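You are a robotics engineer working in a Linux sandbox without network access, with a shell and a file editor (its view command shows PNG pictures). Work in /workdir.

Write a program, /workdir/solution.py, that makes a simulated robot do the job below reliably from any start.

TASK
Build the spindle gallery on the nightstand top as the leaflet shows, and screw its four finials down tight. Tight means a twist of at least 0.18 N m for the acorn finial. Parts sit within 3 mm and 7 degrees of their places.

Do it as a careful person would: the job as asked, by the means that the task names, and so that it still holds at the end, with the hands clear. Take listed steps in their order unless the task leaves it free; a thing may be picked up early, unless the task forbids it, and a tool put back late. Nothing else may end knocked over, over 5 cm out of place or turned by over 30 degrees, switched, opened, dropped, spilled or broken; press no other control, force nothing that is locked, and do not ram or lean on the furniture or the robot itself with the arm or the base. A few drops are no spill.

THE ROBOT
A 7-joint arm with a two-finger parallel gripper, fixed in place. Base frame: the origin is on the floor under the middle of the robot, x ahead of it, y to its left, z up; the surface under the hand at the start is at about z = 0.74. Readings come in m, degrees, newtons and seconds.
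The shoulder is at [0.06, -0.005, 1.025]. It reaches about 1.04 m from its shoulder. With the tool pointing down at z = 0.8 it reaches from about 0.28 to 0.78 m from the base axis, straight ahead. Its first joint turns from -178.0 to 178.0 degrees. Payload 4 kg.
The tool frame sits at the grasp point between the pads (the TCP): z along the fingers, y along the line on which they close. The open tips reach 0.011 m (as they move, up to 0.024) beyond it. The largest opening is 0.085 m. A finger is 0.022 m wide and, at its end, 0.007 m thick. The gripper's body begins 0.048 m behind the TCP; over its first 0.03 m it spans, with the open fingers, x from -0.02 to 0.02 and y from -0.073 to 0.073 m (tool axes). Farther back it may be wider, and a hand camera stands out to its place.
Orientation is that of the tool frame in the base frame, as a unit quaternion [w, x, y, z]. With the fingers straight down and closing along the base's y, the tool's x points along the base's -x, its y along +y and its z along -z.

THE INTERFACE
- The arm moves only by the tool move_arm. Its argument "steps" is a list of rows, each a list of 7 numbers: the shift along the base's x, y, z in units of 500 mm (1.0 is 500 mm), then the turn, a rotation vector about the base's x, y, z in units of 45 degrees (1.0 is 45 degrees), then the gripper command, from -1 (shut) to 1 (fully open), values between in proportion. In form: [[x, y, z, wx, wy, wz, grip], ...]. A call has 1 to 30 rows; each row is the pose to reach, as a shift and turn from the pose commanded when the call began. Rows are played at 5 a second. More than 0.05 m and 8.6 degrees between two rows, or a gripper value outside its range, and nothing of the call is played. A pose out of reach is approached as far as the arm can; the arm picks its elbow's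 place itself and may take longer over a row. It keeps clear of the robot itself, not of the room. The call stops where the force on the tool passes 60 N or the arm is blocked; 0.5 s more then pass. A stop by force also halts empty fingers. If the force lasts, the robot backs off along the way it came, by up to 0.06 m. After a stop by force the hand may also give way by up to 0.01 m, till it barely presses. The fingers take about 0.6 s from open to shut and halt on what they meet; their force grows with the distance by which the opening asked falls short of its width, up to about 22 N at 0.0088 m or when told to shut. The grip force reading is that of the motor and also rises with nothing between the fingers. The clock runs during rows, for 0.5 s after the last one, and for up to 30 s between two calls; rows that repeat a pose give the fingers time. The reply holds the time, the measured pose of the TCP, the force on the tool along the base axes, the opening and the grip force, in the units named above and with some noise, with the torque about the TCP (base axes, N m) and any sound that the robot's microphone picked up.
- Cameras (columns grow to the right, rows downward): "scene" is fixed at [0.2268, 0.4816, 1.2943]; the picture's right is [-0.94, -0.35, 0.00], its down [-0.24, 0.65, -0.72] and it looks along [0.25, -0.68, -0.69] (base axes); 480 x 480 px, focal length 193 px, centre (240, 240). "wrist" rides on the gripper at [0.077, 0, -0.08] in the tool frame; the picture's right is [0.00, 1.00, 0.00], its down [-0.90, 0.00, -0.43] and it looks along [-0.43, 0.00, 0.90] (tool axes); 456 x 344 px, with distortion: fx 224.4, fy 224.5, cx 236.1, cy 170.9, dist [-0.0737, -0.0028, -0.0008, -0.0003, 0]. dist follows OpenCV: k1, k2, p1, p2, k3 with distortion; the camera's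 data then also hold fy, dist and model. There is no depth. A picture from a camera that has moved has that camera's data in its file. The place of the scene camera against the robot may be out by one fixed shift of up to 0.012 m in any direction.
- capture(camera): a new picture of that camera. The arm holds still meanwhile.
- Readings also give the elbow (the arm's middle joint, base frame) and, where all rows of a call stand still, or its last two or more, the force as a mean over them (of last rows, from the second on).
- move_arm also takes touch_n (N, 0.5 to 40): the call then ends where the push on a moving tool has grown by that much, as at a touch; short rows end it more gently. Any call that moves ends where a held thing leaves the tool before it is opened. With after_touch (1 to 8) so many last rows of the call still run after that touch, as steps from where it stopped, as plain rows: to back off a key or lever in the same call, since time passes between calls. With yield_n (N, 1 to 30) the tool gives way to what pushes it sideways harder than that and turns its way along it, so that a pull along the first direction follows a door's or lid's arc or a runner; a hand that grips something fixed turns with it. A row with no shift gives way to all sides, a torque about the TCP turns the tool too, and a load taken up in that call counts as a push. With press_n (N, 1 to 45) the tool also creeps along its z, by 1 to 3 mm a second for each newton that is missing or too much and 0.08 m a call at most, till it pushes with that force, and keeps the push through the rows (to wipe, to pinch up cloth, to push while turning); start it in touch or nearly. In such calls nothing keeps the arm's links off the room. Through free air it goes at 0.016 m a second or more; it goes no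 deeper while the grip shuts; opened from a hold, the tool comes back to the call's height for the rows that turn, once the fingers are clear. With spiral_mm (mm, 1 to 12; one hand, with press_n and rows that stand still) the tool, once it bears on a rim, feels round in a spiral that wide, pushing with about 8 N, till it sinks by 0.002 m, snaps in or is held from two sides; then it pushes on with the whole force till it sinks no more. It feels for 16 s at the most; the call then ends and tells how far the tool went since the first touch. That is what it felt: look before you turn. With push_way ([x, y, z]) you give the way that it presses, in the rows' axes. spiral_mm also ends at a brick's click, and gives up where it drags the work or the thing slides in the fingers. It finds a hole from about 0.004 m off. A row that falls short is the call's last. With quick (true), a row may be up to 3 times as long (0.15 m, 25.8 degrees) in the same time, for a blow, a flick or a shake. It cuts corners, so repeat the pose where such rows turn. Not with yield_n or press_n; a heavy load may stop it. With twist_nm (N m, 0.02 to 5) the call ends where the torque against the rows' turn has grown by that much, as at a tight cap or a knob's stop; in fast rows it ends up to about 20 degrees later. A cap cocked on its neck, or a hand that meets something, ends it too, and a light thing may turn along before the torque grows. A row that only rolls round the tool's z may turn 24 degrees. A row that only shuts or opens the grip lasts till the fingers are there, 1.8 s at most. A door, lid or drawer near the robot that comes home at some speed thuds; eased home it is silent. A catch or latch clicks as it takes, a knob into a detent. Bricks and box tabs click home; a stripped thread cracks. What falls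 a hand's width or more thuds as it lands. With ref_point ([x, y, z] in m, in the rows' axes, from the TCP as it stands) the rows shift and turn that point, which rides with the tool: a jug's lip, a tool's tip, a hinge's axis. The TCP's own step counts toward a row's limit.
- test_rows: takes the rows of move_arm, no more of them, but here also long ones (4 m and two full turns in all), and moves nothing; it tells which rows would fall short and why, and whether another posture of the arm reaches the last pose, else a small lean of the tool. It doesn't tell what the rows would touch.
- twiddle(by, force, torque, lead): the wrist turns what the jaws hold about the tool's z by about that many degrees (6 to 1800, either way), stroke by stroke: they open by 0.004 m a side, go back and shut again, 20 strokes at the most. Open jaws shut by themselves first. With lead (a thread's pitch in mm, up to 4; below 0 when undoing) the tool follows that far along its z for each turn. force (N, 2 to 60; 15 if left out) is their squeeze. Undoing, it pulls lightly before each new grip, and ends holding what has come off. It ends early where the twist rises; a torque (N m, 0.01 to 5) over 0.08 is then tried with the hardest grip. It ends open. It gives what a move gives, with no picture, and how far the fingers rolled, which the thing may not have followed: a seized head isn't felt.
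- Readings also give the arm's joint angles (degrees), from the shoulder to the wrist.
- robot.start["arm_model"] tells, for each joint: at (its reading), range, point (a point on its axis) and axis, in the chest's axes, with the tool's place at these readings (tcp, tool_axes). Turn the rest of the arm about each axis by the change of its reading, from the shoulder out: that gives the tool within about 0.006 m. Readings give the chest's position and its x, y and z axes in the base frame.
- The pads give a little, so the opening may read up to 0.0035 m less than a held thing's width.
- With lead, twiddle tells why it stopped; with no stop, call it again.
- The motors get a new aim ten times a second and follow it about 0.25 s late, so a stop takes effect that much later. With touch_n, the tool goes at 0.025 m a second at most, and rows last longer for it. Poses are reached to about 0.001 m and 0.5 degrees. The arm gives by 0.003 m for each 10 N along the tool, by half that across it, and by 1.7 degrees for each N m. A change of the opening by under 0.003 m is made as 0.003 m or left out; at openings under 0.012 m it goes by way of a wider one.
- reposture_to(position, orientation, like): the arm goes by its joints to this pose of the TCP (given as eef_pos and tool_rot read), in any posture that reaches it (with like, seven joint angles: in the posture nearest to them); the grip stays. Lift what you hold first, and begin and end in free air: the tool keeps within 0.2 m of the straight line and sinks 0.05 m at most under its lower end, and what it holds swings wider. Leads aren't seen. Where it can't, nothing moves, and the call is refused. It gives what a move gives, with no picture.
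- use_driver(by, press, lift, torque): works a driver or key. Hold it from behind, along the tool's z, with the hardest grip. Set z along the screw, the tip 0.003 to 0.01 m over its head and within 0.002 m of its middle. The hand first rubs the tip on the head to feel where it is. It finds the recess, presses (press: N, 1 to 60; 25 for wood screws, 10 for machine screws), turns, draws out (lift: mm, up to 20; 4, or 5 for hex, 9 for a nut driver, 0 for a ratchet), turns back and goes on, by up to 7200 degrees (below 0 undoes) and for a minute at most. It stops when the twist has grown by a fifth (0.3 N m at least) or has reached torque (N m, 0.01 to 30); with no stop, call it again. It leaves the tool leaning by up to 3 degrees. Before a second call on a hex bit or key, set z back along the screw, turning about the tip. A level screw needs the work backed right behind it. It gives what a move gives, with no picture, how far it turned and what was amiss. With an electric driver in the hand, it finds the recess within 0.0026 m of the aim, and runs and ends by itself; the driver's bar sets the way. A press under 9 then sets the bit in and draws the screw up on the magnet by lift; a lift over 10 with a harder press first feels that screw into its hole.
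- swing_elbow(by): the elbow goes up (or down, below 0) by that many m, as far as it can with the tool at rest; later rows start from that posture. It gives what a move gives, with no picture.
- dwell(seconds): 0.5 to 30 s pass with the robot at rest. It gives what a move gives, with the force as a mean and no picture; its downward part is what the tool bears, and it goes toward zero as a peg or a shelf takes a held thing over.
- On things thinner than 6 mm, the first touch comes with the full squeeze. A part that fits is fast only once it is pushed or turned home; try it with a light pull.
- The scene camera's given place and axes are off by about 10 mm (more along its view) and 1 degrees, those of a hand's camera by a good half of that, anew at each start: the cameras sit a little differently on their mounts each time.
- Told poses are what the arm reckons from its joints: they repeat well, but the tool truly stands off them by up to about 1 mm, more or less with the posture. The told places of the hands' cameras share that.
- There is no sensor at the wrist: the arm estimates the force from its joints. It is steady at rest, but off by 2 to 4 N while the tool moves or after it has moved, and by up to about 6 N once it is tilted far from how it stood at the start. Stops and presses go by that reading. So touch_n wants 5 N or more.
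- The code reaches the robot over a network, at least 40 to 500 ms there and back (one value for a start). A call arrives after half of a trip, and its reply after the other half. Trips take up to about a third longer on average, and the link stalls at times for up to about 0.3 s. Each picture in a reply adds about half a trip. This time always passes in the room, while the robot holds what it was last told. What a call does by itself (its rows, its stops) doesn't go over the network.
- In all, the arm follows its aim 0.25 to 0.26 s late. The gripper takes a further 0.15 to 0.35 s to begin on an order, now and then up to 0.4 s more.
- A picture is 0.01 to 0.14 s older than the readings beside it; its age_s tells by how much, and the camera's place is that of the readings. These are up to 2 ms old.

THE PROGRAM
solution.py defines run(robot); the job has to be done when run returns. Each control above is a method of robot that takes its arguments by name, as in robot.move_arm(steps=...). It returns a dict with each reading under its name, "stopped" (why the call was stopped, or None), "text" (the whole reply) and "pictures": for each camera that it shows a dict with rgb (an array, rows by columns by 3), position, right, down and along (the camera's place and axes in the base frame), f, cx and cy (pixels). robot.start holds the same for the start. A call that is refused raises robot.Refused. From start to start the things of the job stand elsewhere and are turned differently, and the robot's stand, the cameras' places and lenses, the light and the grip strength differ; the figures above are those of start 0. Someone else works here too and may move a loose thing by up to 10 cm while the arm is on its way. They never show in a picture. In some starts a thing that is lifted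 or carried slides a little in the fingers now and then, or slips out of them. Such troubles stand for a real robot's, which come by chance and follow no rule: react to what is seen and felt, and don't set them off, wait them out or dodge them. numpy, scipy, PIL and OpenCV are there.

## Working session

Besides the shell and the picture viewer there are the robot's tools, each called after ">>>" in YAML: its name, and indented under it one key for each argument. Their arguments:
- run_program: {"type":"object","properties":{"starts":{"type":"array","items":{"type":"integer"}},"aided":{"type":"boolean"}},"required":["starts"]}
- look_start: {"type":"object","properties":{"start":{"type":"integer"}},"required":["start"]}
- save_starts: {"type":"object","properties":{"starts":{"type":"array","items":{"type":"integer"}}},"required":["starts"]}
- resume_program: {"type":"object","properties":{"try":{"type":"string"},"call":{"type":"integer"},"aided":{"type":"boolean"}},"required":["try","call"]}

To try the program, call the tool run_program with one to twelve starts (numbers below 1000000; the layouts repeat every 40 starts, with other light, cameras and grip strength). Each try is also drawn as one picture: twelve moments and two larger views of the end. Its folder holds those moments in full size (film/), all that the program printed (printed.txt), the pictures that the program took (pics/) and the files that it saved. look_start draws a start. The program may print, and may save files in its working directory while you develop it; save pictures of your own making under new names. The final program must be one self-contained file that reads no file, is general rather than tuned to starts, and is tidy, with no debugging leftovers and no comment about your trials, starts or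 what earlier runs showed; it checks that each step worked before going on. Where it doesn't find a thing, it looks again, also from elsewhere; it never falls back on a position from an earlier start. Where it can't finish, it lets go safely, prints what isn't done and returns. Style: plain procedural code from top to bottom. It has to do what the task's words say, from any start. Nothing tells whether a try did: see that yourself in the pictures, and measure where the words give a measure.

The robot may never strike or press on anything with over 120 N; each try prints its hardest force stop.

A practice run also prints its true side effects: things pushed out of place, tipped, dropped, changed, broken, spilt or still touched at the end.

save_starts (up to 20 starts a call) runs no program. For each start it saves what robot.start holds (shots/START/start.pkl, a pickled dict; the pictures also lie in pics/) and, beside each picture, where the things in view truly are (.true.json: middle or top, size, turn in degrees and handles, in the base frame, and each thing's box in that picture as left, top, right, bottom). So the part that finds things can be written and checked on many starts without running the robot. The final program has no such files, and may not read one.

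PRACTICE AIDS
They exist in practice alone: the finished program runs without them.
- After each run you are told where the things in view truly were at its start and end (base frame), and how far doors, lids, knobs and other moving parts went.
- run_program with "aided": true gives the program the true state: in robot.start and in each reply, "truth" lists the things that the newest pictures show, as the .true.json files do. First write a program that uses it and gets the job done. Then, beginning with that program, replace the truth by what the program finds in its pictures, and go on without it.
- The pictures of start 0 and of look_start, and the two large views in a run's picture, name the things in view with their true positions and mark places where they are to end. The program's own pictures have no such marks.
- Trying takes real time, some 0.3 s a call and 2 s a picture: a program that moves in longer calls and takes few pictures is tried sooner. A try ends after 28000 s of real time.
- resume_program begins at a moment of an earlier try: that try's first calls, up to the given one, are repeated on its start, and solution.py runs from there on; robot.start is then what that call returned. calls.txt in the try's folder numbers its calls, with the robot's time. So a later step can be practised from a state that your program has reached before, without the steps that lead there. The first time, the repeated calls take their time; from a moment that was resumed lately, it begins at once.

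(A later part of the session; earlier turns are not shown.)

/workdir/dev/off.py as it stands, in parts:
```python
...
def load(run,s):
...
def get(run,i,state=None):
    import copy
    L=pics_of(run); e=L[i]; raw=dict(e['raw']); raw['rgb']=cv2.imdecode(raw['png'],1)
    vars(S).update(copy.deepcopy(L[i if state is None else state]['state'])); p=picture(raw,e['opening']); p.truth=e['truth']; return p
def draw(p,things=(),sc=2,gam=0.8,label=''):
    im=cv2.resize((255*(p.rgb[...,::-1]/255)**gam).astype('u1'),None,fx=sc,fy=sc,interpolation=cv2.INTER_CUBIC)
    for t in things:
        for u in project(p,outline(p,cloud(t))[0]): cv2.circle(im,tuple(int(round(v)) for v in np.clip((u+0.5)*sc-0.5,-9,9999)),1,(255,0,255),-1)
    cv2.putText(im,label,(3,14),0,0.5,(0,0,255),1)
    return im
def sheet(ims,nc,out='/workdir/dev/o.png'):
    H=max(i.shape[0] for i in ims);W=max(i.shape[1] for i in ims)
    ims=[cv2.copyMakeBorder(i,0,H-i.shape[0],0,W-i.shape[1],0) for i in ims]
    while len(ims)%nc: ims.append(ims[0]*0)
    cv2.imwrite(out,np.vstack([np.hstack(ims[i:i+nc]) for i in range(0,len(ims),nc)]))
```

```bash
cd /workdir && tail -n 12 runs/019_start10/log.txt | cut -c1-260; echo; grep -A200 'STEP (long rail' runs/019_start25/log.txt | grep -v found | cut -c1-200; echo; grep -A200 'STEP (long rail' runs/019_start12/log.txt | cut -c1-260
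```

```text
[c271 p64] holes [-0.46  0.27]
[c271 p64] sight top 0.992 0 [ 0.19 -0.36  0.  ] 0.0966
[c273 p64] probe [0. 0.] [ 0.56 -0.37 -6.77] stopped in row 13: TOUCH (1.8 0 1.5)
[c276 p65] STEP (spindle (0.135 -0.024) 0 0.0115) 449.4
[c278 p66] holes [-0.28 -0.13 -0.36 -0.13 -0.31 -0.26 -0.46 -0.1  -0.39 -0.19]
[c278 p66] sight rack 0.905 0 [-0.24 -0.06  0.  ] 0.231
[c283 p66] gripped spindle (0.0222 50 0 0.027) 0.0128 [0.18 0.09 0.2 ]
[c287 p67] STOP stopped in row 5: the held thing left the tool
[c287 p67] SOUND (heard: thud)
[c287 p67] travel stopped stopped in row 5: the held thing left the tool [ 48.06 399.52  83.7 ] (35.1 47.3 -17.2 58.9 13.1 75.4 -6)
[c287 p67] TROUBLE the arm was stopped on its way
[c288 p67] END 469.6 cpu 15.7

[c283 p69] STEP (long rail (0 0.072) 0 0.068) 433.8
[c285 p70] sight long rail 0.934 0.21 [-1.64 -2.04  0.  ] -0.516
[c289 p70] gripped long rail (0.0472 0 0 0.036) 0.022 [0.17 0.31 0.09]
[c290 p71] in hand [ 0.91 -0.15 -0.  ] [-50.31  -0.    26.6 ]
[c294 p72] in hand None [-50.31  -0.    26.6 ]
[c294 p72] holes None
[c294 p72] sight top 1 0.21 [-0.1  -0.01  0.  ] -0.0504
[c297 p72] probe [0. 0.] [ 0.58 -1.24 -1.34] stopped in row 8: TOUCH (-0.2 0 -0.2)
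[c300 p72] probe [1.2 0. ] [-0.12  0.56 -4.34] None (0.2 -0.3 0.2)
[c302 p72] seated [-0.22  1.86  0.06] stopped in row 12: TOUCH (1.2 -0.7 1.5)
[c305 p73] STEP (short rail (-0.135 0) 90 0.068) 464.5
[c308 p74] sight short rail 0.933 0.182 [-0.88  0.54  0.  ] -0.352
[c308 p74] notch 0.2 40 1 -39.5 [0.35 0.  ] 0
[c310 p75] sight short rail 1 0.208 [-0.26 -0.87  0.  ] -0.121
[c317 p75] gripped short rail (0.0604 0 0 0.036) 0.022 [ 0.18 -0.1   0.23]
[c318 p76] in hand [-0.24  0.03  0.  ] [-0.19 -0.   26.73]
[c323 p77] in hand [-0.47  0.03  0.  ] [-0.19 -0.   26.73]
[c323 p77] holes None
[c323 p77] sight top 0.912 0.879 [0.47 2.08 0.  ] -0.497
[c325 p77] probe [0. 0.] [-0.05 -0.66 -4.81] None (0.6 0.6 -1.8)
[c327 p77] seated [ 0.45 -0.06 -0.41] stopped in row 12: TOUCH (0.2 -2.7 1.4)
[c330 p78] STEP (short rail (0.135 0) 90 0.068) 507.4
[c332 p79] sight short rail 1 0.287 [ 0.16 -1.09  0.  ] 0.0286
[c332 p79] notch 0.2 40 1 -39.5 [0.4  0.33] 1
[c335 p80] sight short rail 0.934 0.208 [-0.66  1.32  0.  ] 0.0585
[c335 p80] notch 0.2 40 -1 -39.5 [-0.01  0.36] 0
[c337 p81] sight short rail 0.879 0.216 [-0.11 -0.83  0.  ] -0.105
[c339 p81] blocked [-0.19  0.07  1.47] stopped in row 9: TOUCH (1.3 -0.3 2.2)
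[c340 p81] TROUBLE something is in the way at a short rail
[c360 p91] leaflet 0.867
[c360 p91] short rail (0.776 0.000386)
[c360 p91] survey {'post': 0, 'spindle': 0, 'long rail': 0, 'short rail': 0, 'finial': 0}
[c362 p92] sight short rail 1 0.276 [-0. -1.  0.] 0.0395
[c362 p92] notch 0.2 40 1 -39.5 [0.38 0.34] 1
[c365 p93] sight short rail 0.938 0.2 [-0.41  1.06  0.  ] 0.218
[c365 p93] notch 0.2 40 -1 -39.5 [0.01 0.37] 0
[c367 p94] sight short rail 1 0.201 [-0.3  -0.49  0.  ] -0.416
[c371 p94] gripped short rail (0.0077 0 6 0.036) 0.022 [-0.05 -0.24  0.93]
[c372 p95] in hand [0.05 0.37 0.  ] [ 0.08 -0.   27.45]
[c377 p96] in hand [0.03 0.37 0.  ] [ 0.08 -0.   27.45]
[c377 p96] holes None
[c377 p96] sight top 0.981 0.862 [-0.72 -0.67  0.  ] 0.0292
[c380 p96] probe [0. 0.] [-0.27 -0.09 -4.81] None (-0.1 0.4 0.6)
[c382 p96] seated [ 0.23 -0.49 -1.11] None (-1.9 -1.9 4.8)
[c385 p97] STEP (finial (-0.135 0.072) 0 0.084) 608.1
[c388 p98] sight finial 1 0.319 [-0.96  0.41  0.  ] 0
[c395 p98] gripped finial (1 320 0 0.04) 0 [0.32 0.14 0.05]
[c397 p98] TROUBLE the grip missed a finial
[c418 p108] leaflet 0.855
[c418 p108] survey {'post': 0, 'spindle': 0, 'long rail': 0, 'short rail': 0, 'finial': 0}
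[c420 p109] sight finial 1 0.341 [-1.09  0.57  0.  ] 0
[c427 p109] gripped finial (1 310 0 0.04) 0.0256 [-0.14  0.13 -0.08]
[c432 p111] sight top 0 1000.0 [0. 0. 0.] 0
[c432 p111] TROUBLE the nightstand top is not where it was
[c433 p111] END 686.0 cpu 25.1

[c287 p69] STEP (long rail (0 0.072) 0 0.068) 499.5
[c289 p70] sight long rail 0.836 0.202 [-0.53 -1.24  0.  ] -0.486
[c296 p70] gripped long rail (0.0154 0 0 0.036) 0.022 [-0.1   0.26  0.79]
[c297 p71] in hand [ 0.   -0.04 -0.  ] [-50.25  -0.    27.29]
[c301 p72] in hand None [-50.25  -0.    27.29]
[c301 p72] holes None
[c301 p72] sight top 0.992 0.197 [0.75 0.47 0.  ] 0.18
[c306 p72] probe [0. 0.] [ 0.32 -0.42 -5.45] None (-0.1 -0.9 -0.2)
[c308 p72] seated [ 0.12 -0.22 -1.15] stopped in row 13: TOUCH (-1.3 -1.2 0.8)
[c311 p73] STEP (short rail (-0.135 0) 90 0.068) 534.9
[c313 p74] sight short rail 0.938 0.192 [ 0.61 -0.09  0.  ] -0.186
[c313 p74] notch 0.2 40 1 -39.5 [0.03 0.42] 0
[c315 p75] sight short rail 0.994 0.188 [-0.82 -0.18  0.  ] -0.0305
[c325 p75] gripped short rail (0.0518 0 0 0.036) 0.022 [ 0.43 -0.75  0.23]
[c326 p76] in hand [-0.35  0.1   0.  ] [ 0.18 -0.   26.73]
[c331 p77] in hand None [ 0.18 -0.   26.73]
[c331 p77] holes None
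[c331 p77] sight top 0.96 0.836 [0.85 1.05 0.  ] -0.0309
[c336 p77] probe [0. 0.] [-0.04  0.27 -2.54] None (-1.5 -1.5 3.4)
[c342 p77] probe [1.2 0. ] [-0.13  0.3  -5.54] None (-0.6 -0.6 2.5)
[c344 p77] seated [-0.24 -0.33  2.66] stopped in row 13: TOUCH (1.3 -2.6 1)
[c347 p78] STEP (short rail (0.135 0) 90 0.068) 589.0
[c349 p78] travel stopped None [-43.1   -3.29  46.5 ] (42.4 66 4.2 21.7 -6.4 117.0 -5.6)
[c350 p78] travel stopped None [-43.7   -5.59  46.  ] (41.9 66.4 -2.2 21.1 0.1 117.6 -4)
[c350 p78] TROUBLE the arm was stopped on its way
[c351 p78] travel stopped None [ 603.6   -95.79 -133.84] (41.9 65 -2.2 22.4 0.1 117.5 -4.1)
[c352 p78] travel stopped None [ 601.7   -97.69 -123.44] (41.8 63.4 -2.3 23.9 0.1 117.1 -4.1)
[c353 p78] END 602.1 cpu 15.7
```

```bash
cd /workdir && grep -e 'in hand' runs/019_start5/log.txt | head -8;  grep -A200 'STEP (long rail' runs/019_start5/log.txt | grep -v found | cut -c1-300
```

```text
[c47 p19] in hand [-0.75  0.23 -0.11] [-5.01 -0.   44.57]
[c51 p20] in hand None [-5.76  0.23 44.47]
[c65 p23] in hand [-0.71  0.22  0.  ] [ 0.15 -0.   44.88]
[c69 p24] in hand [ 0.   -0.05  0.  ] [-0.56  0.22 44.88]
[c83 p27] in hand [-0.55  0.15 -0.08] [-4.74 -0.   45.16]
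[c87 p28] in hand None [-5.29  0.15 45.09]
[c107 p31] in hand [-0.26  0.1  -0.18] [-19.92  -0.    38.78]
[c111 p32] in hand None [-20.18   0.1   38.6 ]
[c300 p69] STEP (long rail (0 0.072) 0 0.068) 493.5
[c302 p70] sight long rail 0.971 0.31 [ 0.08 -0.66  0.  ] -0.376
[c309 p70] gripped long rail (0.0173 0 0 0.036) 0.0221 [-0.1  -0.04  0.51]
[c310 p71] in hand [ 0.82 -0.43  0.  ] [-50.04  -0.    27.01]
[c314 p72] in hand None [-50.04  -0.    27.01]
[c314 p72] holes None
[c314 p72] sight top 0.99 0.257 [-0.51 -0.19  0.  ] -0.175
[c316 p72] probe [0. 0.] [ 0.51 -0.25 -4.47] None (0.5 -1.2 4.1)
[c318 p72] seated [ 0.51 -0.85 -1.67] None (0.3 -4.2 4)
[c321 p73] STEP (short rail (-0.135 0) 90 0.068) 529.6
[c323 p74] sight short rail 0.939 0.222 [0.56 0.48 0.  ] -0.0654
[c323 p74] notch 0.2 40 1 -39.5 [0.05 0.33] 0
[c325 p75] sight short rail 1 0.24 [-0.    0.14  0.  ] -0.152
[c333 p75] gripped short rail (0.0229 0 0 0.036) 0.0221 [-0.03 -0.26 -0.16]
[c334 p76] in hand [-0.36  0.12 -0.  ] [ 0.23 -0.   26.34]
[c338 p77] in hand None [ 0.23 -0.   26.34]
[c338 p77] holes None
[c338 p77] sight top 0.992 0.922 [0.3  0.19 0.  ] 0.177
[c340 p77] probe [0. 0.] [-0.09 -0.23 -5.32] None (0.4 -0.2 1.1)
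[c342 p77] seated [ 0.01 -0.53 -2.32] None (-0.5 -0.1 4.6)
[c345 p78] STEP (short rail (0.135 0) 90 0.068) 568.0
[c347 p79] sight short rail 0.925 0.256 [0.2  0.26 0.  ] -0.123
[c347 p79] notch 0.2 40 1 -39.5 [0.05 0.29] 0
[c349 p80] sight short rail 0.994 0.241 [-0.03 -0.32  0.  ] -0.247
[c357 p80] gripped short rail (0.0124 0 0 0.036) 0 [0.2  0.15 0.13]
[c359 p80] TROUBLE the grip missed a short rail
[c380 p90] leaflet 0.867
[c380 p90] short rail (0.911 0.000534)
[c380 p90] survey {'post': 0, 'spindle': 0, 'long rail': 0, 'short rail': 0, 'finial': 0}
[c382 p91] sight short rail 0.934 0.215 [0.78 0.15 0.  ] -0.497
[c382 p91] notch 0.2 40 1 -39.5 [0.02 0.28] 0
[c384 p92] sight short rail 0.994 0.259 [-0.13 -0.29  0.  ] -0.0161
[c389 p92] gripped short rail (0.0574 0 0 0.036) 0.0221 [-0.44 -0.43  0.29]
[c390 p93] in hand [-0.22  0.26 -0.  ] [ 0.57 -0.   26.79]
[c394 p94] in hand None [ 0.57 -0.   26.79]
[c394 p94] holes None
[c394 p94] sight top 0.977 0.765 [-0.19  1.46  0.  ] -0.0272
[c398 p94] probe [0. 0.] [ 0.4  -0.41 -4.97] None (2 -1.2 1.6)
[c400 p94] seated [ 0.5  -0.01 -0.57] None (-0.2 -0.9 5.7)
[c403 p95] STEP (finial (-0.135 0.072) 0 0.084) 664.8
[c403 p95] pull [0.72 0.71 0.58 0.56] 0.708 [  8.28 -30.91   0.  ]
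[c407 p95] pulled [  7.4  -29.07  -1.09] None (-0.4 3.7 0.8) 0.0057
[c411 p96] holes None
[c411 p96] sight top 0.976 10 [-0.14 -0.16  0.  ] 0.549
[c431 p106] leaflet 0.866
[c431 p106] survey {'post': 0, 'spindle': 0, 'long rail': 0, 'short rail': 0, 'finial': 0}
[c433 p107] sight finial 1 0.418 [-1.88 -0.03  0.  ] 0
[c443 p107] gripped finial (1 0 0 0.04) 0.0252 [-0.1   0.12  0.44]
[c448 p109] holes None
[c448 p109] sight top 0.921 0.304 [0.04 0.49 0.  ] -0.107
[c450 p109] probe [0. 0.] [-0.22 -0.73 -5.5 ] stopped in row 10: TOUCH (0.4 -1.8 -0.8)
[c452 p110] twiddle [380.82 624.84 863.63] None -150.3 (chest axes: [[1.0, 0.0, 0.0], [0.0, 1.0, 0.0], [0.0, 0.0, 1.0]] fingers rolled: 870.0 strokes: 6)
[c453 p110] twiddle [380.42 625.24 861.33] None -159.7 (chest axes: [[1.0, 0.0, 0.0], [0.0, 1.0, 0.0], [0.0, 0.0, 1.0]] fingers rolled: 730.0 strokes: 5)
[c454 p110] twiddle [380.12 624.84 858.73] the twist at the wrist rose to the torque asked for 4.3 (fingers rolled: 721.0 strokes: 7 stopped: the twist at the wrist rose to the torque asked for)
[c456 p110] STEP (finial (0.135 0.072) 0 0.084) 947.4
[c458 p111] sight finial 1 0.392 [-1.97 -0.74  0.  ] 0
[c466 p111] gripped finial (0.0502 30 0 0.04) 0.0256 [-0.45 -0.42 -0.54]
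[c471 p113] holes None
[c471 p113] sight top 0.844 0.338 [-0.76  0.78  0.  ] 0.336
[c473 p113] probe [0. 0.] [-0.06  0.07 -4.31] stopped in row 11: TOUCH (0 0.7 2.7)
[c475 p114] twiddle [586.27 449.37 854.61] None -155.4 (chest axes: [[1.0, 0.0, 0.0], [0.0, 1.0, 0.0], [0.0, 0.0, 1.0]] fingers rolled: 880.0 strokes: 6)
[c476 p114] twiddle [585.77 448.87 852.81] None -155.3 (chest axes: [[1.0, 0.0, 0.0], [0.0, 1.0, 0.0], [0.0, 0.0, 1.0]] fingers rolled: 900.0 strokes: 6)
[c477 p114] twiddle [585.87 448.67 851.81] the twist at the wrist rose to the torque asked for 27.6 (fingers rolled: 399.0 strokes: 5 stopped: the twist at the wrist rose to the torque asked for)
[c479 p114] STEP (finial (-0.135 -0.072) 0 0.084) 1162.0
[c481 p115] sight finial 1 0.45 [-2.25 -0.44  0.  ] 0
[c491 p115] gripped finial (0.0242 30 0 0.04) 0.026 [ 0.12  0.47 -0.25]
[c500 p117] sight finial 0.914 0.426 [0.3 0.4 0. ] 0
[c507 p117] gripped finial (1 0 0 0.04) 0.026 [-0.26 -0.02  0.06]
[c512 p119] holes None
[c512 p119] sight top 0.988 10 [-0.53 -0.62  0.  ] -0.144
[c512 p119] TROUBLE the nightstand top is not where it was
[c513 p119] END 1215.2 cpu 28.4
```

```bash
cd /workdir && cat > dev/v.py <<'E'
exec(open('/workdir/dev/off.py').read())
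# v.py scale ncols run:i,j ...
ims=[]
for a in sys.argv[3:]:
    run,idx=a.split(':')
    for i in idx.split(','):
        p=get(run,int(i)); ims.append(draw(p,(),float(sys.argv[1]),0.7,f'{run}:{i}'))
sheet(ims,int(sys.argv[2]))
E
python3 dev/v.py 1 4 019_start5:23,24,25,110 019_start12:76,77,78,74 019_start25:98,111 019_start5:119,109; python3 - <<'E'
import pickle
L=pickle.load(open('/workdir/runs/019_start5/pics.pkl','rb'))
for i in (109,110,113,114,119):
    for t in L[i]['truth']:
        if 'finial' in t['name']: print(i,t)
for run,a,b,n in (('019_start5',80,92,'short'),('019_start25',98,109,'finial')):
  L=pickle.load(open(f'/workdir/runs/{run}/pics.pkl','rb'))
  for i in (a,b): print(run,i,L[i]['state']['pos'],[(t['centre'],t['yaw']) for t in L[i]['truth'] if n in t['name']])
L=pickle.load(open('/workdir/runs/019_start12/pics.pkl','rb'))
for i in (76,77,78): print([(t['name'][:6],t['centre'],t['yaw'],t['tilt']) for t in L[i]['truth'] if 'rail' in t['name'] or t['tilt']])
E
```

```text
019_start5 80 [0.58096403 0.35634315 0.84319978] [([0.58, 0.355, 0.748], 41.0)]
019_start5 92 [0.59636317 0.2708393  0.84244117] [([0.595, 0.27, 0.748], 23.0)]
019_start25 98 [ 0.3552793  -0.26253449  0.84091444] []
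019_start25 109 [ 0.36756045 -0.31980558  0.84221806] []
[('long r', [0.299, 0.449, 0.816], -31.0, 0), ('short ', [0.526, 0.377, 0.748], 28.0, 0)]
[('long r', [0.299, 0.449, 0.816], -31.0, 0), ('short ', [0.526, 0.377, 0.748], 28.0, 0)]
[('long r', [0.299, 0.449, 0.816], -31.0, 0), ('short ', [0.526, 0.377, 0.748], 28.0, 0)]
```

View /workdir/dev/o.png

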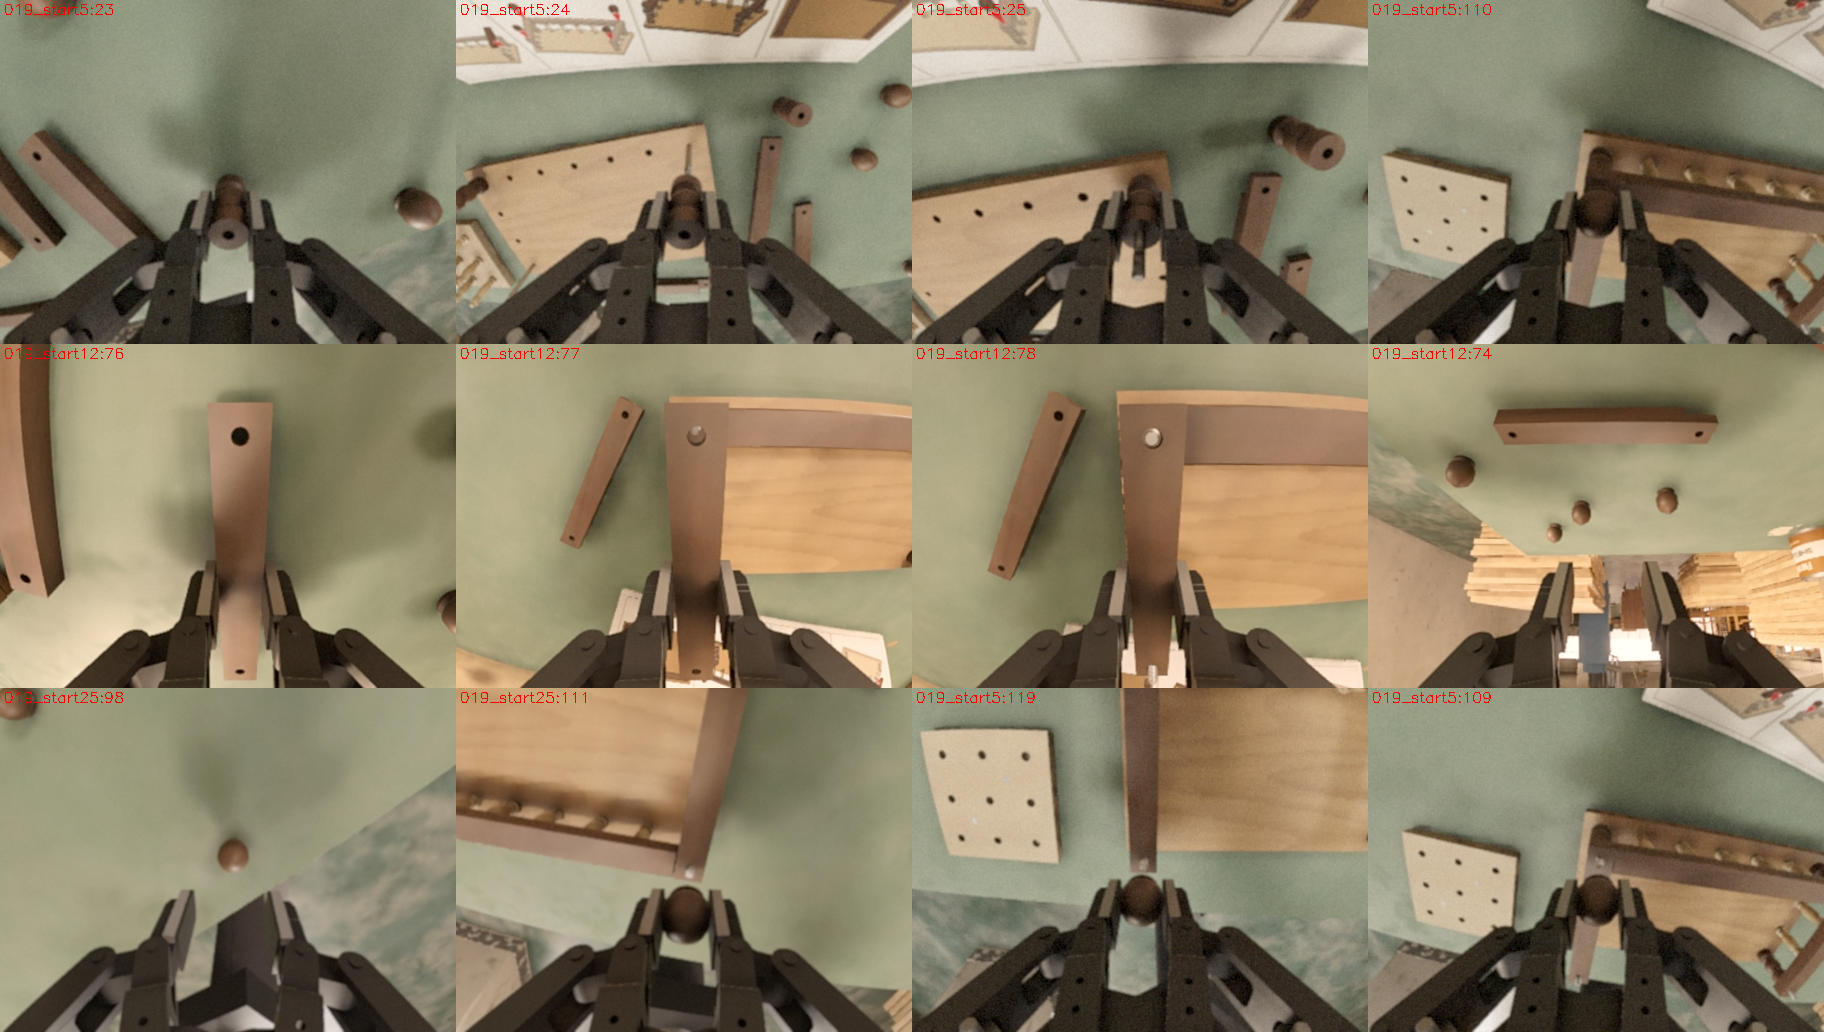

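```bash
cd /workdir && ls . src dev runs && wc -l src/* && cat src/10_head* src/20_motion*
```

```text
.:
dev
pics
runs
shots
solution.py
src
start0

dev:
ba.py
base.py
build.py
col.py
collect.py
geo.py
lay.py
logm.py
m_scene_0.png
m_scene_10.png
m_wrist_0.png
m_wrist_10.png
mk.py
mont.py
motion0.py
o.png
o2.png
off.py
or0.png
or1.png
ortho.py
stats.py
t1.py
t2.py
t3.py
t4.py
t5.py
t6.py
v.py
wrap.py
x1.py

runs:
002_start1
004_start0
005_start0
006_start0
007_start0
008_start0
009_start0
010_start0
011_start0
012_start0
013_start0
014_start1
014_start10
014_start25
014_start5
015_start1
015_start10
015_start11
015_start12
015_start25
015_start3
015_start5
015_start6
016_start6
017_start10
017_start12
017_start25
017_start5
018_start0
019_start10
019_start12
019_start25
019_start5

src:
10_head.py
20_motion.py
30_vision.py
35_map.py
38_plan.py
40_steps.py
  149 src/10_head.py
  144 src/20_motion.py
  280 src/30_vision.py
  142 src/35_map.py
   79 src/38_plan.py
  303 src/40_steps.py
 1097 total
"""Builds the spindle gallery on the nightstand top and screws its four finials tight.

Lengths are in metres and angles in degrees, in the robot's base frame.
"""
import math
from types import SimpleNamespace

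import cv2
import numpy as np
from scipy.optimize import least_squares
from scipy.spatial.transform import Rotation

FULL_OPEN = 0.085
CAMERA_PLACE = np.array([0.077, 0.0, -0.08])
CAMERA_TILT = 25.5
CAMERA_AXES = Rotation.from_euler("ZX", [90.0, -CAMERA_TILT], degrees=True).as_matrix()
WRIST_BOXES = [((0.035, -0.018, -0.125), (0.1, 0.018, -0.072)), ((0.035, -0.05, -0.18), (0.088, 0.05, -0.13)),
               ((-0.06, -0.02, -0.125), (-0.035, 0.02, -0.07)), ((-0.048, -0.048, -0.36), (0.048, 0.048, -0.12))]
UP = np.array([0.0, 0.0, 1.0])

# Boxes as length, width and height; turned parts as (height, radius) along their outline.
BOXES = {"top": (0.310, 0.184, 0.018), "rack": (0.136, 0.136, 0.018), "leaflet": (0.42, 0.193, 0.265),
         "long rail": (0.292, 0.022, 0.016), "short rail": (0.166, 0.022, 0.016)}
PROFILES = {"post": [(0.0, 0.0108), (0.050, 0.0108)],
            "spindle": [(0.0, 0.003), (0.0065, 0.0065), (0.0565, 0.0065), (0.063, 0.003)],
            "finial": [(0.0, 0.0102), (0.008, 0.0122), (0.012, 0.013), (0.016, 0.0128), (0.020, 0.0117),
                       (0.024, 0.0095), (0.027, 0.007), (0.0295, 0.0038), (0.031, 0.0005)]}
COUNTS = {"post": 4, "spindle": 9, "long rail": 1, "short rail": 2, "finial": 4}

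# Places on the nightstand top, in its own frame, and heights over the bench.
RODS = [(-0.135, 0.072), (0.135, 0.072), (-0.135, -0.072), (0.135, -0.072)]
HOLES = [(x, 0.072) for x in (-0.09, -0.045, 0.0, 0.045, 0.09)] + [(x, y) for x in (-0.135, 0.135) for y in (0.024, -0.024)]
RACK_HOLES = [(x, y) for x in (-0.045, 0.0, 0.045) for y in (-0.045, 0.0, 0.045)]
TOP_FACE, POST_TOP, RAIL_TOP, ROD_TIP = 0.018, 0.068, 0.084, 0.094
TENON = 0.0065

# The leaflet's steps in their order: part, place, yaw and height. A short rail's x points to its notched end.
STEPS = ([("post", rod, 0.0, TOP_FACE) for rod in RODS] + [("spindle", hole, 0.0, TOP_FACE - TENON) for hole in HOLES]
         + [("long rail", (0.0, 0.072), 0.0, POST_TOP)] + [("short rail", (x, 0.0), 90.0, POST_TOP) for x in (-0.135, 0.135)]
         + [("finial", rod, 0.0, RAIL_TOP) for rod in RODS])

# For each part: its width, how high it is gripped, and how far above its seat it meets the rod's tip or the hole's rim.
WIDTHS = {"post": 0.0216, "spindle": 0.013, "long rail": 0.022, "short rail": 0.022, "finial": 0.026}
GRIP_HEIGHTS = {"post": 0.035, "spindle": 0.0435, "long rail": 0.0165, "short rail": 0.0165, "finial": 0.017}
ENTRIES = {"post": ROD_TIP - TOP_FACE, "spindle": TENON, "long rail": ROD_TIP - POST_TOP, "short rail": ROD_TIP - POST_TOP,
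           "finial": ROD_TIP - RAIL_TOP}

S = SimpleNamespace()


class Trouble(Exception):
    """A step did not work out."""


# ---------------------------------------------------------------- geometry

def wrap(angle):
    return (angle + 180.0) % 360.0 - 180.0


def heading(v):
    return math.degrees(math.atan2(v[1], v[0]))


def unit(angle):
    return np.array([math.cos(math.radians(angle)), math.sin(math.radians(angle)), 0.0])


def spun(angle):
    return np.c_[unit(angle), unit(angle + 90.0), UP]


def flat(v):
    return np.linalg.norm(np.asarray(v)[..., :2], axis=-1)


def thing(kind, xy, yaw=0.0, height=0.0):
    """A thing whose underside's middle stands at xy, so high over the bench."""
    return SimpleNamespace(kind=kind, pos=np.array([xy[0], xy[1], S.bench + height]), rot=spun(yaw), hole=None)


def yaw_of(part):
    return heading(part.rot[:, 0])


def at(part, xy, z=0.0):
    """Base-frame places of points given in a thing's own frame."""
    xy = np.asarray(xy, float)
    return part.pos + xy @ part.rot[:, :2].T + z * part.rot[:, 2]


def carried(part, pos, rot):
    """A thing given in a frame, as it stands when that frame has this place and these axes."""
    return SimpleNamespace(kind=part.kind, pos=pos + rot @ part.pos, rot=rot @ part.rot)


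def relative(part, pos, rot):
    """The inverse of carried."""
    return carried(part, -rot.T @ pos, rot.T)


def cloud(part):
    """Points that span a thing's convex hull."""
    if part.kind in BOXES:
        length, width, height = BOXES[part.kind]
        local = np.array([(x * length, y * width, z) for x in (-0.5, 0.5) for y in (-0.5, 0.5) for z in (0, height)])
    else:
        local = np.array([r * unit(a) + z * UP for z, r in PROFILES[part.kind] for a in range(0, 360, 10)])
    return part.pos + local @ part.rot.T


def skin(part):
    """Points all over what a hand from above can meet of a thing. The leaflet stands like a roof."""
    if part.kind not in BOXES:
        return cloud(part)
    length, width, height = BOXES[part.kind]
    x, y = np.meshgrid(*[np.linspace(-size / 2, size / 2, int(size / 0.005) + 2) for size in (length, width)])
    z = height * (1 - 2 * np.abs(y) / width) if part.kind == "leaflet" else np.full_like(x, height)
    local = np.c_[x.ravel(), y.ravel(), z.ravel()]
    if part.kind == "top":
        local = np.vstack([local, [(*rod, z) for rod in RODS for z in np.linspace(TOP_FACE, ROD_TIP, 12)]])
    return part.pos + local @ part.rot.T


def gap(points, boxes):
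    """The least distance from the points to any of the boxes; below zero inside one."""
    beyond = np.maximum(boxes[:, None, 0] - points, points - boxes[:, None, 1])
    return (np.linalg.norm(np.maximum(beyond, 0), axis=2) + np.minimum(beyond.max(axis=2), 0)).min(initial=1.0)


def room(p, rot, width, points, held=None):
    """How far the hand at a pose, with what it holds, stays from these points."""
    boxes = [*hand_boxes(width), *WRIST_BOXES] + ([(cloud(held).min(axis=0), cloud(held).max(axis=0))] if held else [])
    return gap((points[flat(points - p) < 0.24] - p) @ rot, np.array(boxes))


def hand_boxes(width):
    """The gripper at an opening, as (lower corner, upper corner) boxes in the tool frame."""
    tip, half = finger_reach(width), width / 2
    finger = [((-0.011, half, tip - 0.02), (0.011, half + 0.008, tip)),
              ((-0.012, half, tip - 0.04), (0.012, half + 0.016, tip - 0.02)),
              ((-0.02, min(half, 0.013), -0.075), (0.02, half + 0.034, tip - 0.04))]
    mirrored = [((a[0], -b[1], a[2]), (b[0], -a[1], b[2])) for a, b in finger]
    return np.array(finger + mirrored + [((-0.038, -0.07, -0.14), (0.038, 0.07, -0.06))])


def finger_reach(width):
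    """How far the fingertips stand out beyond the grasp point."""
    return math.sqrt(0.0572 ** 2 - (width / 2 - 0.0015) ** 2) - 0.0322 + 0.0035 * width / FULL_OPEN


# ---------------------------------------------------------------- the arm

def orientation(yaw, pitch=0.0, roll=0.0):
    """Fingers down with the camera on the side of yaw; pitch swings the fingertips to that side."""
    return Rotation.from_euler("ZYX", [yaw, -pitch, 180.0 + roll], degrees=True).as_matrix()


def note(reply):
    w, x, y, z = reply["tool_rot"]
    S.reply, S.rot, S.pos = reply, Rotation.from_quat([x, y, z, w]).as_matrix(), np.array(reply["eef_pos"]) + S.bias


def wake(robot):
    S.robot, S.bias, S.mount, S.bench = robot, np.zeros(3), np.zeros(6), 0.74
    S.top = S.rack = S.leaflet = S.held = None
    S.loose, S.built = [], []
    note(robot.start)
    S.aim, S.aim_rot, S.width = S.pos, S.rot, FULL_OPEN
    model = robot.start["arm_model"]
    joints = np.array(model["point"])
    S.shoulder = np.array(robot.start["chest position"]) + [joints[0, 0], joints[0, 1], joints[1, 2]]
    S.upper, S.fore = np.linalg.norm(joints[3] - joints[1]), np.linalg.norm(joints[5] - joints[3])
    S.hand = np.linalg.norm(np.array(model["tcp"]) - joints[5])
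    S.reach = S.upper + S.fore - 0.008


def azimuth(p):
    return heading(np.asarray(p)[:2] - S.shoulder[:2])


def radius(p):
    return flat(np.asarray(p)[..., :2] - S.shoulder[:2])


def reachable(p, rot):
    wrist = p - S.hand * rot[:, 2] - S.shoulder
    span = np.linalg.norm(wrist)
    if not 0.262 < span < S.reach:
        return False
    out = unit(heading(wrist))
    rise = math.asin(wrist[2] / span) + math.acos((S.upper ** 2 + span ** 2 - S.fore ** 2) / (2 * S.upper * span))
    forearm = (wrist - S.upper * (out * math.cos(rise) + UP * math.sin(rise))) / S.fore
    return np.cross(forearm, rot[:, 2]) @ np.cross(UP, out) > 0.17 and forearm @ rot[:, 2] > -0.37


def play(poses, **options):
    """Runs through the poses. Returns whether the last one was reached."""
    grip = float(np.clip(2 * S.width / FULL_OPEN - 1, -1, 1))
    while poses:
        count = 1
        while count < min(30, len(poses)) and np.trace(poses[count][1] @ S.aim_rot.T) > -0.3:
            count += 1
        batch, poses = poses[:count], poses[count:]
        rows = [[*((p - S.aim) / 0.5), *(Rotation.from_matrix(rot @ S.aim_rot.T).as_rotvec(degrees=True) / 45), grip]
                for p, rot in batch]
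        note(S.robot.move_arm(steps=np.array(rows).tolist(), **options))
        S.aim, S.aim_rot = batch[-1]
        if S.reply["stopped"] or np.linalg.norm(S.pos - S.aim) > 0.004:
            S.aim, S.aim_rot = S.pos, S.rot
            return False
        S.aim = S.aim + 0.3 * (S.pos - S.aim)
        S.aim_rot = between(S.aim_rot, S.rot, 0.3)
    return True


def between(first, last, share):
    return Rotation.from_rotvec(share * Rotation.from_matrix(last @ first.T).as_rotvec()).as_matrix() @ first


def glide(p, rot=None, step=0.015, **options):
    """Moves in a straight line. Returns whether it got there."""
    rot = S.aim_rot if rot is None else rot
    turn = math.degrees(Rotation.from_matrix(rot @ S.aim_rot.T).magnitude())
    count = max(math.ceil(np.linalg.norm(p - S.aim) / step), math.ceil(turn / 5), 1)
    return play([(S.aim + (p - S.aim) * (i + 1) / count, between(S.aim_rot, rot, (i + 1) / count)) for i in range(count)], **options)


def settle(p, rot):
    """Goes to a pose close by as exactly as the arm can."""
    glide(p, rot)
    for _ in range(3):
        if flat(S.pos - p) < 0.00045:
            break
        glide(S.aim + (p - S.pos) * [1, 1, 0], rot)


def set_opening(width):
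    S.width = width
    play([(S.aim, S.aim_rot)] * 2)


def polar(p, rot, spin=0.0):
    """A pose as radius, azimuth and height, with yaw from the radial line, pitch and roll."""
    yaw, pitch, roll = Rotation.from_matrix(rot).as_euler("ZYX", degrees=True)
    return np.array([radius(p), azimuth(p), p[2], spin + wrap(yaw - azimuth(p) - spin), -pitch, wrap(roll - 180.0)])


def pose_of(key):
    """The inverse of polar; a pose beyond the arm's reach is drawn in."""
    p, rot = S.shoulder * [1, 1, 0] + key[0] * unit(key[1]) + key[2] * UP, orientation(key[1] + key[3], key[4], key[5])
    wrist = p - S.hand * rot[:, 2] - S.shoulder
    excess = flat(wrist) - math.sqrt(S.reach ** 2 - wrist[2] ** 2)
    return p - max(excess, 0.0) * unit(heading(wrist)), rot


def route(p, rot, height, limit):
    """Poses up to a height, round the shoulder within a radius, and down to the goal."""
    first, last = polar(S.aim, S.aim_rot, np.clip(S.reply["joint angles"][6], -90, 90)), polar(p, rot)
    keys = np.array([first, first, first, last, last, last])
    keys[1:5, 2] = np.maximum(keys[1:5, 2], height)
    keys[2:4, 0] = np.minimum(keys[2:4, 0], limit)
    poses = []
    for a, b in zip(keys, keys[1:]):
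        d = b - a
        shift = math.hypot(d[0], d[2], max(a[0], b[0]) * math.radians(d[1]))
        count = math.ceil(max(shift / 0.035, math.hypot(d[1] + d[3], d[4], d[5]) / 7.0))
        poses += [pose_of(a + d * (i + 1) / count) for i in range(count)]
    return poses or [(p, rot)]


def travel(p, rot, height=0.0):
    """Goes to a pose by a route that clears the work and the leaflet."""
    points = skin(S.leaflet)[::3] if S.leaflet else np.zeros((0, 3))
    height = max(height, S.bench + 0.185)
    for _ in range(2):
        ends = min(room(*pose, S.reply["opening"], points, S.held) for pose in ((p, rot), (S.aim, S.aim_rot)))
        for level, limit in [(height, limit) for limit in (1.0, 0.6, 0.52, 0.44, 0.36)] + [(S.bench + 0.36, 0.5)]:
            poses = route(p, rot, level, limit)
            if all(room(*pose, S.reply["opening"], points, S.held) > min(ends - 0.002, 0.02) for pose in poses):
                break
        if play(poses):
            return
        log("travel stopped", S.reply["stopped"], (S.pos - p) * 1000, S.reply["joint angles"])
        if S.reply["stopped"]:
            break
    raise Trouble("the arm was stopped on its way")


def view_pose(target, distance, yaw, pitch, above=0.0):
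    """The pose from which a target shows so many degrees above the middle of the picture."""
    rot, sight = orientation(yaw, pitch), math.radians(CAMERA_TILT - above)
    return target - rot @ (distance * np.array([-math.sin(sight), 0.0, math.cos(sight)]) + CAMERA_PLACE), rot
```

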